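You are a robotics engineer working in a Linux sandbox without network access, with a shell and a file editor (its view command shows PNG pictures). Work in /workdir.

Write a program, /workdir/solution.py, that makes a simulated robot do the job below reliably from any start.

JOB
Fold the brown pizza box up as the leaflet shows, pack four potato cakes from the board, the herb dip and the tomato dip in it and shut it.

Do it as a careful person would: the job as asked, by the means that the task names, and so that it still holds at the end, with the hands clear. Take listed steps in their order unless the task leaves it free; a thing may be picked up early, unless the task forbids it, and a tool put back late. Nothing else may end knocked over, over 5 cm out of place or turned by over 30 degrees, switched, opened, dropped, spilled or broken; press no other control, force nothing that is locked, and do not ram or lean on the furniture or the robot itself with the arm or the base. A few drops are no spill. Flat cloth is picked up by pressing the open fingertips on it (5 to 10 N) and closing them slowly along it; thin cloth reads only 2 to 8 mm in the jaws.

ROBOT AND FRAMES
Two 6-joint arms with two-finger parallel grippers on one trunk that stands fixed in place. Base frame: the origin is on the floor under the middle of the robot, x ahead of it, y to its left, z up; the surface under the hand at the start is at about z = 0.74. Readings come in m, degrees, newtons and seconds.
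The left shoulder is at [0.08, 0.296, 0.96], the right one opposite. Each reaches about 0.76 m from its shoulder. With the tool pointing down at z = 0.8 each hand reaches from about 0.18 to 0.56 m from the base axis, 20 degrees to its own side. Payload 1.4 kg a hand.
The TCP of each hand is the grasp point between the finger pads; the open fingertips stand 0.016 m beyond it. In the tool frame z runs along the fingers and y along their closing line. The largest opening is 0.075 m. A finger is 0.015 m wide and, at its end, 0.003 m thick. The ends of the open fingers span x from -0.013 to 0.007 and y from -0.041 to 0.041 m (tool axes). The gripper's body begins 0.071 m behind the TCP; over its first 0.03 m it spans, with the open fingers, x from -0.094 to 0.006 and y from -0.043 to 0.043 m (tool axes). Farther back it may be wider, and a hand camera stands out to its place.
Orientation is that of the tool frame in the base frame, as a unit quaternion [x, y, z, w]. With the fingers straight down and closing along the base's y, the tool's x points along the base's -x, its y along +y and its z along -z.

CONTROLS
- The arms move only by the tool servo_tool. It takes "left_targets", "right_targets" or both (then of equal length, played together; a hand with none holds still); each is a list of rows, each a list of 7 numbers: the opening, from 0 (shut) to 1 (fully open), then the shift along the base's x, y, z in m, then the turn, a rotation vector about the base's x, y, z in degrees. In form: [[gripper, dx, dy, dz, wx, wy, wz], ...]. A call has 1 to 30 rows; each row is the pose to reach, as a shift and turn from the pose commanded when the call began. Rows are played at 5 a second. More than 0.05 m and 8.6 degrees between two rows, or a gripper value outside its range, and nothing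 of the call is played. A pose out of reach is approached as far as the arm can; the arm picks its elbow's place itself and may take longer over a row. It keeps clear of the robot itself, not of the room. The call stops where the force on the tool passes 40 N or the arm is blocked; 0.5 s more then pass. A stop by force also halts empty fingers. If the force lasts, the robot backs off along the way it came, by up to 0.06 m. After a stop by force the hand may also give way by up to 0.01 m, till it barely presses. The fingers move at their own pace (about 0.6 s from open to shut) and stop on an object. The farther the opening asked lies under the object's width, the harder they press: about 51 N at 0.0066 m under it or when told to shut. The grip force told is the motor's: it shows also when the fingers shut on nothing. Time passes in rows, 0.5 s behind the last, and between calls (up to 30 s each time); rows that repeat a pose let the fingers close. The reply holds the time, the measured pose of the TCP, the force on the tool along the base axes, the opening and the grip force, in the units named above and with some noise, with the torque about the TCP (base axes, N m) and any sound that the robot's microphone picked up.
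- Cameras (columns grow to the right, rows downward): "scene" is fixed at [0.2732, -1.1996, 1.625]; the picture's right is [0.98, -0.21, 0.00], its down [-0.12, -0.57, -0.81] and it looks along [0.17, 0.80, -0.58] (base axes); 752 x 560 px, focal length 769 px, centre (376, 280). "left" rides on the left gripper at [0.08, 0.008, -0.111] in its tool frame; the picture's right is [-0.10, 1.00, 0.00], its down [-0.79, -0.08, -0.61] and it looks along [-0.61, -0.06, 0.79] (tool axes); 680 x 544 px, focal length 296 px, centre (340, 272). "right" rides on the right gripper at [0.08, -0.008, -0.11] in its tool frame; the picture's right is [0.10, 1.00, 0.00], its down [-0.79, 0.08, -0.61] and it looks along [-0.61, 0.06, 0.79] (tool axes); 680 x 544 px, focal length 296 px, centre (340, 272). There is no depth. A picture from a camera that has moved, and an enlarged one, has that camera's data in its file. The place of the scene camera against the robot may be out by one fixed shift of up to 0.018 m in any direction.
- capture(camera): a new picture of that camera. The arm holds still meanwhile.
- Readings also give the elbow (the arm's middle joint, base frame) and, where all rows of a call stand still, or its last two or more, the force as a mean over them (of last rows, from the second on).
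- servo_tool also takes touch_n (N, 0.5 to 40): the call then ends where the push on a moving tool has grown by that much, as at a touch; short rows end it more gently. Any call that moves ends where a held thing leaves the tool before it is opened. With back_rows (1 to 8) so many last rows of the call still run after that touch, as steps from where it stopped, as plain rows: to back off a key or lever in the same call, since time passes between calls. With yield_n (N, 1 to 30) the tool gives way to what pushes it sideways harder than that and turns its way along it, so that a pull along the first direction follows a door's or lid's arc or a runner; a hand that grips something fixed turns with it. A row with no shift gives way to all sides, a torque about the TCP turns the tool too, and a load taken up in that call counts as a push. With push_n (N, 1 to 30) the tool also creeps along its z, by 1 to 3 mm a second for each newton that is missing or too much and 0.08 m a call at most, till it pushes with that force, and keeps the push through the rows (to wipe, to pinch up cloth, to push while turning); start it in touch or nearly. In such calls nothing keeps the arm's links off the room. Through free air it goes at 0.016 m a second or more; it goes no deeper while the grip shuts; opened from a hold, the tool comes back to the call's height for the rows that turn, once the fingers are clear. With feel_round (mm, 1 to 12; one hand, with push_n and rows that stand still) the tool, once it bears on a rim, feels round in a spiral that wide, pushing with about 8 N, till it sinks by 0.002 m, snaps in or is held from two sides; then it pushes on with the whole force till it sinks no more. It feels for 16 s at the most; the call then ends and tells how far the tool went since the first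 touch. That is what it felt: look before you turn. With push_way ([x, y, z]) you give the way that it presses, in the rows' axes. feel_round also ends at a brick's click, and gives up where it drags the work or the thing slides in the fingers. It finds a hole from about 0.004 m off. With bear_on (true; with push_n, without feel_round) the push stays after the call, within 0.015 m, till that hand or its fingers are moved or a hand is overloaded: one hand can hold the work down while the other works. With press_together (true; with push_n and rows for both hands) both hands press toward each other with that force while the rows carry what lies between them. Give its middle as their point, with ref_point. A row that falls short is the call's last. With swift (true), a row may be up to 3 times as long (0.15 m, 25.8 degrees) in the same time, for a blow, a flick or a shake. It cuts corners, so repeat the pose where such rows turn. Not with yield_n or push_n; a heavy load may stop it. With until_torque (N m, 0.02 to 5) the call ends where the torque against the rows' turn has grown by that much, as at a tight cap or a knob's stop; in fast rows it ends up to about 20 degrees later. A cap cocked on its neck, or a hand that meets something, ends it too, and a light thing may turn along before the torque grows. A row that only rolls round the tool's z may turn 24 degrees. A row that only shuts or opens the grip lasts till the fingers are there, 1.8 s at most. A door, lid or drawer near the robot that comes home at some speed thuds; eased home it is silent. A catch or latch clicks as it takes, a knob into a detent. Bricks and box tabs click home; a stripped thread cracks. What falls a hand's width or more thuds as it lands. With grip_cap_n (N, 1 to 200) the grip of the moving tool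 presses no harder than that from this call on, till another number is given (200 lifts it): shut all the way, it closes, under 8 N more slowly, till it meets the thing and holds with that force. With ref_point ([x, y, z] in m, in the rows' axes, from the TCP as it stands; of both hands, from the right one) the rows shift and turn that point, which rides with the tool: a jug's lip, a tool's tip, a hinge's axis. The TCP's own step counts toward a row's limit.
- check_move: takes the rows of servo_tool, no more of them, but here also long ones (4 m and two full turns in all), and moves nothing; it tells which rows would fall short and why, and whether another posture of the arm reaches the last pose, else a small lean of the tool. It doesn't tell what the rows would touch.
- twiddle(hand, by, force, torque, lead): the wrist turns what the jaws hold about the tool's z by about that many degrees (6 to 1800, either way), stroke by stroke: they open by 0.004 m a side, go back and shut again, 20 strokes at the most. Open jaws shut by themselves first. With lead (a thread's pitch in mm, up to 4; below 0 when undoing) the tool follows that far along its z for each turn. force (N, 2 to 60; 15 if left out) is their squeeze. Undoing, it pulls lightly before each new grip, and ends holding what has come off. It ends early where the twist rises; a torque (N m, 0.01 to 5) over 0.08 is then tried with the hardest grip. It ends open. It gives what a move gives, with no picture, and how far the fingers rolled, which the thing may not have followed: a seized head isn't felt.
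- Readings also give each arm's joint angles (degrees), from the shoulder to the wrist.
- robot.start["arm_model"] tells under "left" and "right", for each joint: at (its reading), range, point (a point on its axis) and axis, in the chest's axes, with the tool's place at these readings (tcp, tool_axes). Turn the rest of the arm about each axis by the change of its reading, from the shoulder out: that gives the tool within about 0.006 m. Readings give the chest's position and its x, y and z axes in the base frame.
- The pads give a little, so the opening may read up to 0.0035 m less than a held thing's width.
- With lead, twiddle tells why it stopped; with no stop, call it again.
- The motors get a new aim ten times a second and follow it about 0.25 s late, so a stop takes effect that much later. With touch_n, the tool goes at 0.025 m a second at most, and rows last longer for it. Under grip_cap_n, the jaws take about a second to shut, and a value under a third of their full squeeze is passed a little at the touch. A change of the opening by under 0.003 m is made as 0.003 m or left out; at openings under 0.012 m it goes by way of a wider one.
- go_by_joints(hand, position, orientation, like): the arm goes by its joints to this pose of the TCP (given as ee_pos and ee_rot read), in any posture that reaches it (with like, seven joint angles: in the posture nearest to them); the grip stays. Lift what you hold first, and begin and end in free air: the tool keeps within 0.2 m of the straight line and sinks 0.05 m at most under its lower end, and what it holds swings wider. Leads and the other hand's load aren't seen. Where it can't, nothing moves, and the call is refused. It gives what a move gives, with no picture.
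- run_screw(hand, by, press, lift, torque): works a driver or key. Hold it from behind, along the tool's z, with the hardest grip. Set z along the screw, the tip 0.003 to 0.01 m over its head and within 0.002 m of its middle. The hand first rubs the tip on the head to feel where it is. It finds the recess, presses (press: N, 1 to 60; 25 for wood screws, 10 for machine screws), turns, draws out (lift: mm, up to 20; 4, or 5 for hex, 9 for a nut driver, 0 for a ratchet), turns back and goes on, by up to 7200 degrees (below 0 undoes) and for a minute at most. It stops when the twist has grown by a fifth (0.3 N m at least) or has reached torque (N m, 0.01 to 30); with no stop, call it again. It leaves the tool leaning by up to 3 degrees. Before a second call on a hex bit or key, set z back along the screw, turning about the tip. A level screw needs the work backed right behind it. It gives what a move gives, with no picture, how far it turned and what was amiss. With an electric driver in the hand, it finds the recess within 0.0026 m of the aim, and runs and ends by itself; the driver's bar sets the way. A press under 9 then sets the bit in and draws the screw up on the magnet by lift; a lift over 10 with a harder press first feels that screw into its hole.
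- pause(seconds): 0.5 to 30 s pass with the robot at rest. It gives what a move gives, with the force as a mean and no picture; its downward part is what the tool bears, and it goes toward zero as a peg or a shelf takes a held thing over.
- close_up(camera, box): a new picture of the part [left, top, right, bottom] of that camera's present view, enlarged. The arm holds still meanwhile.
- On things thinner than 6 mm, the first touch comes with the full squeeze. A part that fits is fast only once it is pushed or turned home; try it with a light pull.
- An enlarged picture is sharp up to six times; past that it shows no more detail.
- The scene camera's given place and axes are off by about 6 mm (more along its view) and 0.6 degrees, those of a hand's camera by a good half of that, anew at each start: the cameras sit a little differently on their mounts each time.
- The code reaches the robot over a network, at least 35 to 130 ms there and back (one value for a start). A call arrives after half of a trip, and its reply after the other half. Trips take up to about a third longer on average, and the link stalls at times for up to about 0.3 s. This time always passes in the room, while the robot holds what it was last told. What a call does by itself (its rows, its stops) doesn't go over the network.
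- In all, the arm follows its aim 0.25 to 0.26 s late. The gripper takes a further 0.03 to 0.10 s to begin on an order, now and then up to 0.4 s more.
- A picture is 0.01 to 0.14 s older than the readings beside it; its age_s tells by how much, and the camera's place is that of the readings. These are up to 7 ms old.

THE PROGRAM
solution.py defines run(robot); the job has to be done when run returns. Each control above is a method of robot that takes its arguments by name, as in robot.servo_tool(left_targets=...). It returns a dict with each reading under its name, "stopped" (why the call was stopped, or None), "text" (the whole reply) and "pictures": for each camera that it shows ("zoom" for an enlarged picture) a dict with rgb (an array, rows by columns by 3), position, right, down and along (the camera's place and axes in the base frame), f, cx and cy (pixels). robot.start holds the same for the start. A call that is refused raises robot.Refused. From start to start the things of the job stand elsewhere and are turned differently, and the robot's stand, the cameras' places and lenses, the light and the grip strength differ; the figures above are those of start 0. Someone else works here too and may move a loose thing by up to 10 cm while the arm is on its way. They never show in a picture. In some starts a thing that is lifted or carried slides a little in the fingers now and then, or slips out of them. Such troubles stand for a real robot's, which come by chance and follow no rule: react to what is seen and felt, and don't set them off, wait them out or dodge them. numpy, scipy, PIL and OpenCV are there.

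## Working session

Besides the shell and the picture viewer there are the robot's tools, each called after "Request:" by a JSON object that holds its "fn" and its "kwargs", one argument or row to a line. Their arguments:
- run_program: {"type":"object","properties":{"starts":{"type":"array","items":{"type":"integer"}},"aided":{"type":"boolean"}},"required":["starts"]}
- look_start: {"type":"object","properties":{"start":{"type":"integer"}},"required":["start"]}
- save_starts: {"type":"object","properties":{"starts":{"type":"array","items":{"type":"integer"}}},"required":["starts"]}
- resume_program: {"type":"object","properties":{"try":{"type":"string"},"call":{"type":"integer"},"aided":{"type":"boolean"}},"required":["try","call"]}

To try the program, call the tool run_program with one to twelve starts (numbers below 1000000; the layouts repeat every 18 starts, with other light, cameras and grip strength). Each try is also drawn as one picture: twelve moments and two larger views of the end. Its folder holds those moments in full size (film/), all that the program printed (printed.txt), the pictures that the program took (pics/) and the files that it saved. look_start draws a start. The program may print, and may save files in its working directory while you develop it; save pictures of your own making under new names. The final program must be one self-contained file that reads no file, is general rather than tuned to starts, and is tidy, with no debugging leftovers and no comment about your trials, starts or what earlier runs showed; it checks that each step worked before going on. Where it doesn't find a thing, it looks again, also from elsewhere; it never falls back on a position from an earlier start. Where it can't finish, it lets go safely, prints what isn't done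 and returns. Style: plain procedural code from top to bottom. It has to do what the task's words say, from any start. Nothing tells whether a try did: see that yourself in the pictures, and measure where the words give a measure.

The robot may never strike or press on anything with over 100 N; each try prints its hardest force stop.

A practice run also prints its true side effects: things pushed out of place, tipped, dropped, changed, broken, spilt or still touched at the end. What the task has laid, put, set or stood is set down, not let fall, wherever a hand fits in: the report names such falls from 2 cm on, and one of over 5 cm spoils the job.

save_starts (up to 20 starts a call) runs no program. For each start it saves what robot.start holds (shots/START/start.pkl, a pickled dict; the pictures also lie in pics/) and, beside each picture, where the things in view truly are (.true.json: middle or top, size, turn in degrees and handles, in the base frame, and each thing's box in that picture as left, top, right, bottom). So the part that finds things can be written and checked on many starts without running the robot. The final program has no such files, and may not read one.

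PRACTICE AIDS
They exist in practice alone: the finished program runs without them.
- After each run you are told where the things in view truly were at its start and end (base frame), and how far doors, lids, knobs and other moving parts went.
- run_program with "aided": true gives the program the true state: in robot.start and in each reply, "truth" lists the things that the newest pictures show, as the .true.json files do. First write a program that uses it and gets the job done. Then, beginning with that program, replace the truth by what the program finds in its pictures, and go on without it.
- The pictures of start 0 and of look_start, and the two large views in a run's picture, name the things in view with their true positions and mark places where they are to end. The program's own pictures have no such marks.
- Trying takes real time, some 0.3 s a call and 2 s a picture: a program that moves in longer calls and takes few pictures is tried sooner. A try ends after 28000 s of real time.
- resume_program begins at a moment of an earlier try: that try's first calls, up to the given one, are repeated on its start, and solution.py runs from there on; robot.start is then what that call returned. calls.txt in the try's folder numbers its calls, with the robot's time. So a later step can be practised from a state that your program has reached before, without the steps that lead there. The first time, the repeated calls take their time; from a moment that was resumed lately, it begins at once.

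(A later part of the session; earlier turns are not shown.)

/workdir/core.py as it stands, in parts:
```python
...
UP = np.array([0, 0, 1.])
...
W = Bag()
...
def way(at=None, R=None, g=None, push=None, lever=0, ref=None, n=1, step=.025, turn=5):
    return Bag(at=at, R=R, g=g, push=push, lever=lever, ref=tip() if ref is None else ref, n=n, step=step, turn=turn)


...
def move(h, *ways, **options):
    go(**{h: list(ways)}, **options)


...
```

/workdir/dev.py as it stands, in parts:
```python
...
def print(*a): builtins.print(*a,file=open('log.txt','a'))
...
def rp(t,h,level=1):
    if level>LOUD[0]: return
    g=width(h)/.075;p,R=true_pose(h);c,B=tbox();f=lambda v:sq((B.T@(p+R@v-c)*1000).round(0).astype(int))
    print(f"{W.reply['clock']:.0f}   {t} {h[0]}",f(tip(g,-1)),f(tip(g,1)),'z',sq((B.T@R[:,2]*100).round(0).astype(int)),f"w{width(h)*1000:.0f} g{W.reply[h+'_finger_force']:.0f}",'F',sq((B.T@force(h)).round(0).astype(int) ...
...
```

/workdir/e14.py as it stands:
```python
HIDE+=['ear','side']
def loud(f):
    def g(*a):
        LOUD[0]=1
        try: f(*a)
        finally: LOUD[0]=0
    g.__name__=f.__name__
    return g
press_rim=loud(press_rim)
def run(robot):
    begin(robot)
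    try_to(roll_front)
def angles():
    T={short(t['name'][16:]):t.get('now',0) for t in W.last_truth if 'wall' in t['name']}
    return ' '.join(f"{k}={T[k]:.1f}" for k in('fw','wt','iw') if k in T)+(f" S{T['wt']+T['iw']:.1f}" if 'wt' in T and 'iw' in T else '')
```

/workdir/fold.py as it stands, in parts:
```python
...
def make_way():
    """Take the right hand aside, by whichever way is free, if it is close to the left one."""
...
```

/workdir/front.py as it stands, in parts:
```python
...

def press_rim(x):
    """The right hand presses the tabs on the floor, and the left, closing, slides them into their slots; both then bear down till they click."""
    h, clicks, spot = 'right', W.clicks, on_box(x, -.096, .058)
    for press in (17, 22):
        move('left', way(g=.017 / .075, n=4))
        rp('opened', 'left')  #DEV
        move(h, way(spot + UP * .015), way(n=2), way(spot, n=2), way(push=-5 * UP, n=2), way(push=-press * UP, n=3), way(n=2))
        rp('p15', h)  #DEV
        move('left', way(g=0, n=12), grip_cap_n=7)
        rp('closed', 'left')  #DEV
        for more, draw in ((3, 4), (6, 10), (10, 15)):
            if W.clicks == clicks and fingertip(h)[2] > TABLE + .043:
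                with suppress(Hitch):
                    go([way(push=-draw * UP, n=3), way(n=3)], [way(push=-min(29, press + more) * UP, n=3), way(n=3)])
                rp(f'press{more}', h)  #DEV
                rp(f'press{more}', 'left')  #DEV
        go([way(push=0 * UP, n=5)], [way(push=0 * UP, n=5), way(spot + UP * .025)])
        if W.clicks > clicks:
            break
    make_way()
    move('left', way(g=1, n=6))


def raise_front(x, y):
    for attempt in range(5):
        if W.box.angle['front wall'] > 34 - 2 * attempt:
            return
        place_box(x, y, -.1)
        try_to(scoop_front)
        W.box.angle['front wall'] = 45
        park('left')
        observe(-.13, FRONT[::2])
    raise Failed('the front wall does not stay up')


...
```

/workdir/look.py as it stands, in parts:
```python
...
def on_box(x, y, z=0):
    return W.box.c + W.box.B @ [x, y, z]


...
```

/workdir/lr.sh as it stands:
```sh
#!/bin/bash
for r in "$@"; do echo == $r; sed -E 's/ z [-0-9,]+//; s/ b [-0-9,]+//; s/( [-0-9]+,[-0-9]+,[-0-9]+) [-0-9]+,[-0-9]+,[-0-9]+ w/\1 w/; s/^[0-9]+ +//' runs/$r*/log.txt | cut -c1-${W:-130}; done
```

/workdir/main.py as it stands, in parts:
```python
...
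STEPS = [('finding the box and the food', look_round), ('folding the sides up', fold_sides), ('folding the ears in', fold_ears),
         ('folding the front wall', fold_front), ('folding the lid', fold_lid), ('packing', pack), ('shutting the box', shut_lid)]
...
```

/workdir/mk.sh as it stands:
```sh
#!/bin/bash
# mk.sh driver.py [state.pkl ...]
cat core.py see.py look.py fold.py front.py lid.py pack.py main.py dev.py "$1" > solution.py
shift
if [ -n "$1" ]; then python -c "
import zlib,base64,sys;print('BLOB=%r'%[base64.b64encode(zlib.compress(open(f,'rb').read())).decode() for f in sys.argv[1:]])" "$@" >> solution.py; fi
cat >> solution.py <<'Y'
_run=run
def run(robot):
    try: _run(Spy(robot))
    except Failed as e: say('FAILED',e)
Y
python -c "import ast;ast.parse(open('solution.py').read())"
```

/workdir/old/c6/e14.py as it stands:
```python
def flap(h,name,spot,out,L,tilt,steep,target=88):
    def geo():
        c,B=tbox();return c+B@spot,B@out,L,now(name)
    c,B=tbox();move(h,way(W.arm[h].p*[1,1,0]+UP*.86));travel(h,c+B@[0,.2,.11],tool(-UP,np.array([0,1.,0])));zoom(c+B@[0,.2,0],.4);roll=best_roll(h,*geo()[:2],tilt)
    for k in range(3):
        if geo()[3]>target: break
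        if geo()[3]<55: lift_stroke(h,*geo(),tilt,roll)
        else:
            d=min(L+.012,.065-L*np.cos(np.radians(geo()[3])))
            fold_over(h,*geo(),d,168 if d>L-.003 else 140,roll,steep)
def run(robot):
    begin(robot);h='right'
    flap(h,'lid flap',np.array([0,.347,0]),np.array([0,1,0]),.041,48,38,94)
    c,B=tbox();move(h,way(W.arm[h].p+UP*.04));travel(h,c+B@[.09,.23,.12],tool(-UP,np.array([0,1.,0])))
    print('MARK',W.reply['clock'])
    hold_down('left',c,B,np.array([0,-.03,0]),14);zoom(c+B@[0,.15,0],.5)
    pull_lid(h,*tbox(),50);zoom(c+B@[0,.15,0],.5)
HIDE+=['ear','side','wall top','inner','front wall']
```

```bash
cd /workdir; ./lr.sh 116
```

```text
== 116
blob 0 [ 0.5 16.  15.4 21.2]
see640 @386,-199,181 d0,1,-0.1 77/120 | fw=90.5 wt=58.4 iw=121.0 S179.4
opened l 52,-89,26 w15 g2 F 1,2,4 fw=89.9 wt=50.2 iw=117.5 S167.7
p15 r -78,-94,55 w0 g41 F -2,0,20 fw=90.3 wt=67.3 iw=100.2 S167.5
closed l 53,-89,23 w13 g6 F 1,-1,3 fw=90.3 wt=70.4 iw=102.4 S172.8
press3 r -76,-93,53 w0 g41 F -3,0,22 fw=90.2 wt=70.4 iw=102.5 S172.9
press3 l 53,-89,23 w13 g6 F 2,-2,5 fw=90.2 wt=70.4 iw=102.5 S172.9
press6 r -76,-93,53 w0 g41 F -2,-1,25 fw=90.1 wt=70.5 iw=102.4 S172.9
press6 l 54,-90,22 w13 g6 F 0,-1,10 fw=90.1 wt=70.5 iw=102.4 S172.9
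press10 r -75,-93,52 w0 g41 F -1,0,29 fw=90.0 wt=70.7 iw=102.4 S173.1
press10 l 55,-90,20 w13 g7 F -1,0,13 fw=90.0 wt=70.7 iw=102.4 S173.1
opened l 52,-86,21 w18 g1 F 1,-3,1 fw=89.1 wt=61.7 iw=105.8 S167.5
p15 r -76,-91,52 w0 g40 F -1,0,23 fw=88.9 wt=78.1 iw=90.4 S168.5
closed l 52,-87,21 w16 g6 F 0,0,0 fw=89.2 wt=76.3 iw=93.0 S169.3
press3 r -75,-91,52 w0 g41 F 2,2,26 fw=89.2 wt=76.3 iw=93.0 S169.3
press3 l 52,-88,21 w16 g6 F 0,0,3 fw=89.2 wt=76.3 iw=93.0 S169.3
press6 r -74,-90,50 w0 g41 F -1,0,28 fw=89.1 wt=76.5 iw=92.8 S169.3
press6 l 54,-88,20 w16 g6 F -1,4,10 fw=89.1 wt=76.5 iw=92.8 S169.3
press10 r -74,-90,47 w0 g41 F 3,2,28 fw=88.9 wt=76.8 iw=92.7 S169.5
press10 l 54,-89,19 w16 g7 F 0,1,13 fw=88.9 wt=76.8 iw=92.7 S169.5
```

```bash
cd /workdir && python - <<'P'
s=open('front.py').read()
a=s.index('def press_rim');b=s.index('def raise_front')
s=s[:a]+'''def press_rim(x):
    """The right hand presses the tabs on the floor; the left, closing, slides them over their slots and, opening, lets them sink in."""
    h, clicks, spot = 'right', W.clicks, on_box(x, -.096, .058)
    move(h, way(spot + UP * .015), way(n=2))
    for press in (17, 21, 25):
        move('left', way(g=.015 / .075, n=4))
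        rp('opened', 'left')  #DEV
        move(h, way(spot, n=2), way(push=-5 * UP, n=2), way(push=-press * UP, n=3), way(n=2))
        rp('p15', h)  #DEV
        move('left', way(g=0, n=8), grip_cap_n=35)
        rp('closed', 'left')  #DEV
        move(h, way(push=-(press + 4) * UP, n=2), way(n=1))
        rp('more', h)  #DEV
        move('left', way(g=.015 / .075, n=6))
        rp('opened', 'left')  #DEV
        move(h, way(push=0 * UP, n=5), way(spot + UP * .008))
        rp('off', h)  #DEV
        if W.clicks > clicks:
            break
    make_way()
    move('left', way(g=1, n=6))


'''+s[b:]
open('front.py','w').write(s)
P
./mk.sh e14.py runs/105_start5/st603.pkl runs/105_start17/st703.pkl runs/105_start13/st725.pkl runs/105_start3/st599.pkl
```

```text
(no output)
```

Request:
{"fn": "resume_program", "kwargs": {
  "try": "105_start5",
  "call": 603,
  "aided": true
}}

```text
start 5: the program ran to its end; ended at 996 s after 69 calls; force stops 0; side effects: none; picture: runs/117_start5/film.png
truly, at the start (base frame, m): brown pizza box middle [0.463, -0.121, 0.741], turned 173.0 degrees; potato cake middle [0.554, 0.168, 0.758], turned -106.0 degrees; brown pizza box inside top [0.463, -0.123, 0.743], turned 173.0 degrees; potato cake middle [0.468, 0.16, 0.758], turned -176.0 degrees; potato cake middle [0.463, 0.247, 0.758], turned -36.0 degrees; potato cake middle [0.549, 0.256, 0.758], turned 34.0 degrees; herb dip middle [0.455, 0.338, 0.761], turned 4.0 degrees; tomato dip middle [0.541, 0.344, 0.761], turned 4.0 degrees; brown pizza box right side middle [0.342, -0.107, 0.741], turned to 0.0 degrees (shut 90.0, open 0.0); brown pizza box right front ear middle [0.357, 0.019, 0.741], turned to -0.0 degrees (shut 90.0, open 0.0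); brown pizza box right back ear middle [0.327, -0.233, 0.741], turned to 0.0 degrees (shut 90.0, open 0.0); brown pizza box front wall middle [0.478, 0.005, 0.741], turned to -0.0 degrees (shut 90.0, open 0.0); brown pizza box wall top middle [0.481, 0.034, 0.741], turned to -0.0 degrees (shut 90.0, open 0.0); brown pizza box inner wall middle [0.485, 0.062, 0.741], turned to 0.0 degrees (shut 90.0, open 0.0); brown pizza box back wall middle [0.448, -0.248, 0.741], turned to -0.0 degrees (shut 90.0, open 0.0); brown pizza box right lid wing middle [0.322, -0.359, 0.741], turned to 0.0 degrees (shut 90.0, open 0.0)
truly, at the end (base frame, m): brown pizza box middle [0.382, -0.19, 0.742], turned -178.0 degrees; potato cake middle [0.554, 0.168, 0.758], turned -106.0 degrees; brown pizza box inside top [0.382, -0.192, 0.743], turned -178.0 degrees; potato cake middle [0.468, 0.16, 0.758], turned -176.0 degrees; potato cake middle [0.463, 0.247, 0.758], turned -36.0 degrees; potato cake middle [0.549, 0.256, 0.758], turned 34.0 degrees; herb dip middle [0.455, 0.338, 0.761], turned 4.0 degrees; tomato dip middle [0.541, 0.344, 0.761], turned 4.0 degrees; brown pizza box front wall middle [0.379, -0.088, 0.767], turned to 89.5 degrees (shut 90.0, open 0.0); brown pizza box inner wall middle [0.379, -0.096, 0.768], turned to 95.0 degrees (shut 90.0, open 0.0); brown pizza box wall top middle [0.379, -0.092, 0.793], turned to 84.2 degrees (shut 90.0, open 0.0); brown pizza box left side middle [0.479, -0.187, 0.767], turned to 89.0 degrees (shut 90.0, open 0.0); brown pizza box right side middle [0.285, -0.194, 0.767], turned to 89.0 degrees (shut 90.0, open 0.0); brown pizza box left back ear middle [0.454, -0.288, 0.768], turned to 85.2 degrees (shut 90.0, open 0.0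); brown pizza box left front ear middle [0.446, -0.089, 0.768], turned to 89.6 degrees (shut 90.0, open 0.0); brown pizza box back wall middle [0.387, -0.317, 0.742], turned to -0.1 degrees (shut 90.0, open 0.0)
truly, parts that move: brown pizza box right side turns from 90 (shut) to 0 (open) degrees: 0 at the start, 0 to 89 on the way, 89 at the end; brown pizza box right front ear turns from 90 (shut) to 0 (open) degrees: -0 at the start, -0 to 90.4 on the way, 89.6 at the end; brown pizza box right back ear turns from 90 (shut) to 0 (open) degrees: 0 at the start, 0 to 89.2 on the way, 88.9 at the end; brown pizza box front wall turns from 90 (shut) to 0 (open) degrees: -0 at the start, -0 to 90.6 on the way, 89.5 at the end; brown pizza box wall top turns from 90 (shut) to 0 (open) degrees: -0 at the start, -0 to 84.2 on the way, 84.2 at the end; brown pizza box inner wall turns from 90 (shut) to 0 (open) degrees: 0 at the start, 0 to 125.4 on the way, 95 at the end; brown pizza box back wall turns from 90 (shut) to 0 (open) degrees: -0 at the start, -0.4 to 0.1 on the way, -0.1 at the end; brown pizza box right lid wing turns from 90 (shut) to 0 (open) degrees: 0 at the start, 0 to 0 on the way, 0 at the end
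```

```bash
cd /workdir; ./lr.sh 117
```

```text
== 117
blob 0 [ 0.5 16.  15.4 21.2]
see640 @386,-199,181 d1,2,-0.2 78/121 | fw=90.5 wt=58.5 iw=120.9 S179.4
opened l 53,-89,24 w14 g2 F 2,-1,2 fw=90.2 wt=50.1 iw=120.1 S170.2
p15 r -76,-93,55 w0 g40 F -1,0,19 fw=90.0 wt=60.0 iw=111.5 S171.5
closed l 54,-94,23 w8 g33 F 1,0,5 fw=90.3 wt=63.7 iw=116.0 S179.7
more r -74,-93,54 w0 g42 F -2,0,23 fw=90.3 wt=63.7 iw=116.0 S179.7
opened l 53,-88,23 w15 g0 F 0,-1,2 fw=90.0 wt=72.6 iw=98.2 S170.8
off r -80,-94,65 w0 g41 F 1,2,-2 fw=89.3 wt=63.5 iw=106.7 S170.2
opened l 53,-89,23 w15 g2 F 1,1,4 fw=89.3 wt=63.5 iw=106.7 S170.2
p15 r -78,-94,54 w0 g41 F 0,1,23 fw=89.1 wt=74.0 iw=97.3 S171.3
closed l 53,-94,22 w9 g30 F 0,1,4 fw=90.3 wt=70.5 iw=109.6 S180.1
more r -76,-92,52 w0 g41 F -2,-1,26 fw=90.2 wt=70.7 iw=109.4 S180.1
EXTRA ['heard: click, click']
opened l 54,-91,22 w15 g0 F 0,-1,2 fw=90.2 wt=84.1 iw=95.0 S179.1
off r -78,-93,59 w0 g41 F 0,0,-4 fw=89.5 wt=84.2 iw=95.0 S179.2
```

```bash
cd /workdir && sed -i 's/for press in (17, 21, 25):/for press in (22, 25, 27, 27):/; s/-(press + 4) \* UP/-(press + 3) * UP/' front.py && ./mk.sh e14.py runs/105_start5/st603.pkl runs/105_start17/st703.pkl runs/105_start13/st725.pkl runs/105_start3/st599.pkl
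```

```text
(no output)
```

Request:
{"fn": "resume_program", "kwargs": {
  "try": "105_start17",
  "call": 703,
  "aided": true
}}

```text
start 17: the program ran to its end; ended at 1124 s after 69 calls; force stops 0; side effects: none; picture: runs/118_start17/film.png
truly, at the start (base frame, m): brown pizza box middle [0.532, -0.142, 0.741], turned 169.0 degrees; potato cake middle [0.39, 0.214, 0.758], turned 107.0 degrees; brown pizza box inside top [0.531, -0.144, 0.743], turned 169.0 degrees; potato cake middle [0.417, 0.133, 0.758], turned 177.0 degrees; potato cake middle [0.502, 0.157, 0.758], turned -43.0 degrees; potato cake middle [0.474, 0.239, 0.758], turned -113.0 degrees; herb dip middle [0.561, 0.266, 0.761], turned -73.0 degrees; tomato dip middle [0.586, 0.183, 0.761], turned -73.0 degrees; brown pizza box right side middle [0.412, -0.119, 0.741], turned to 0.0 degrees (shut 90.0, open 0.0); brown pizza box right front ear middle [0.436, 0.006, 0.741], turned to -0.0 degrees (shut 90.0, open 0.0); brown pizza box right back ear middle [0.388, -0.244, 0.741], turned to 0.0 degrees (shut 90.0, open 0.0); brown pizza box front wall middle [0.556, -0.017, 0.741], turned to -0.0 degrees (shut 90.0, open 0.0); brown pizza box wall top middle [0.561, 0.011, 0.741], turned to -0.0 degrees (shut 90.0, open 0.0); brown pizza box back wall middle [0.508, -0.267, 0.741], turned to -0.0 degrees (shut 90.0, open 0.0); brown pizza box inner wall middle [0.567, 0.039, 0.741], turned to 0.0 degrees (shut 90.0, open 0.0); brown pizza box right lid wing middle [0.374, -0.369, 0.741], turned to 0.0 degrees (shut 90.0, open 0.0)
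truly, at the end (base frame, m): brown pizza box middle [0.389, -0.193, 0.742], turned -180.0 degrees; potato cake middle [0.39, 0.214, 0.758], turned 107.0 degrees; brown pizza box inside top [0.389, -0.194, 0.743], turned -180.0 degrees; potato cake middle [0.417, 0.133, 0.758], turned 177.0 degrees; potato cake middle [0.502, 0.157, 0.758], turned -43.0 degrees; potato cake middle [0.474, 0.239, 0.758], turned -113.0 degrees; herb dip middle [0.561, 0.266, 0.761], turned -73.0 degrees; tomato dip middle [0.586, 0.183, 0.761], turned -73.0 degrees; brown pizza box front wall middle [0.389, -0.091, 0.767], turned to 89.5 degrees (shut 90.0, open 0.0); brown pizza box inner wall middle [0.389, -0.098, 0.768], turned to 93.4 degrees (shut 90.0, open 0.0); brown pizza box wall top middle [0.389, -0.094, 0.793], turned to 85.7 degrees (shut 90.0, open 0.0); brown pizza box left side middle [0.486, -0.193, 0.767], turned to 89.1 degrees (shut 90.0, open 0.0); brown pizza box left back ear middle [0.457, -0.292, 0.767], turned to 87.7 degrees (shut 90.0, open 0.0); brown pizza box right side middle [0.292, -0.193, 0.767], turned to 89.1 degrees (shut 90.0, open 0.0); brown pizza box left front ear middle [0.456, -0.094, 0.767], turned to 89.6 degrees (shut 90.0, open 0.0); brown pizza box back wall middle [0.389, -0.32, 0.742], turned to -0.1 degrees (shut 90.0, open 0.0)
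truly, parts that move: brown pizza box right side turns from 90 (shut) to 0 (open) degrees: 0 at the start, 0 to 89.1 on the way, 89.1 at the end; brown pizza box right front ear turns from 90 (shut) to 0 (open) degrees: -0 at the start, -0 to 92 on the way, 89.6 at the end; brown pizza box right back ear turns from 90 (shut) to 0 (open) degrees: 0 at the start, 0 to 89.2 on the way, 88.8 at the end; brown pizza box front wall turns from 90 (shut) to 0 (open) degrees: -0 at the start, -0 to 90.6 on the way, 89.5 at the end; brown pizza box wall top turns from 90 (shut) to 0 (open) degrees: -0 at the start, -0 to 86.6 on the way, 85.7 at the end; brown pizza box back wall turns from 90 (shut) to 0 (open) degrees: -0 at the start, -0.1 to 0.1 on the way, -0.1 at the end; brown pizza box inner wall turns from 90 (shut) to 0 (open) degrees: 0 at the start, 0 to 122.9 on the way, 93.4 at the end; brown pizza box right lid wing turns from 90 (shut) to 0 (open) degrees: 0 at the start, 0 to 0 on the way, 0 at the end
```

```bash
cd /workdir; ./lr.sh 118
```

```text
== 118
blob 1 [16.4  0.1 19.4 15.4]
see740 @387,-200,180 d2,0,0.1 80/117 | fw=90.5 wt=57.7 iw=121.4 S179.1
opened l 53,-90,22 w14 g2 F 1,-3,4 fw=90.2 wt=50.0 iw=119.7 S169.7
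p15 r -76,-94,52 w0 g43 F 0,1,24 fw=89.8 wt=70.8 iw=102.5 S173.3
closed l 55,-95,16 w8 g40 F 0,1,5 fw=90.3 wt=69.9 iw=110.2 S180.1
more r -75,-93,51 w0 g43 F 0,0,26 fw=90.3 wt=69.9 iw=110.2 S180.1
opened l 56,-93,13 w14 g0 F 0,1,2 fw=89.8 wt=69.8 iw=108.5 S178.3
off r -79,-91,60 w0 g44 F 0,0,-2 fw=89.5 wt=64.9 iw=107.7 S172.6
opened l 56,-89,13 w15 g2 F 0,0,2 fw=89.5 wt=64.9 iw=107.8 S172.7
p15 r -77,-93,51 w0 g43 F 1,2,25 fw=89.3 wt=71.5 iw=101.8 S173.3
closed l 58,-95,13 w9 g38 F 0,-2,3 fw=90.3 wt=70.5 iw=109.6 S180.1
more r -75,-93,50 w0 g43 F 0,0,29 fw=90.3 wt=70.6 iw=109.6 S180.2
EXTRA ['heard: click, click']
opened l 58,-92,11 w15 g0 F 0,1,2 fw=90.4 wt=86.4 iw=93.5 S179.9
off r -80,-93,62 w0 g43 F 0,0,-2 fw=89.4 wt=85.7 iw=93.4 S179.1
```

```bash
cd /workdir && sed -i 's/for press in (22, 25, 27, 27):/for press in (23, 26, 28, 30):/' front.py && cat > e0.py <<'X'
HIDE+=['ear','wall top','inner']
_pk=pack
def pack():
    HIDE.extend(['wall','side','wing','flap'])
    try: _pk()
    finally: del HIDE[-4:]
STEPS[5]=('packing',pack)
_pr=press_rim
def press_rim(x):
    t=W.reply['clock']
    _pr(x)
    print('rim%.0fs'%(W.reply['clock']-t))
X
./mk.sh e0.py
```

```text
(no output)
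```

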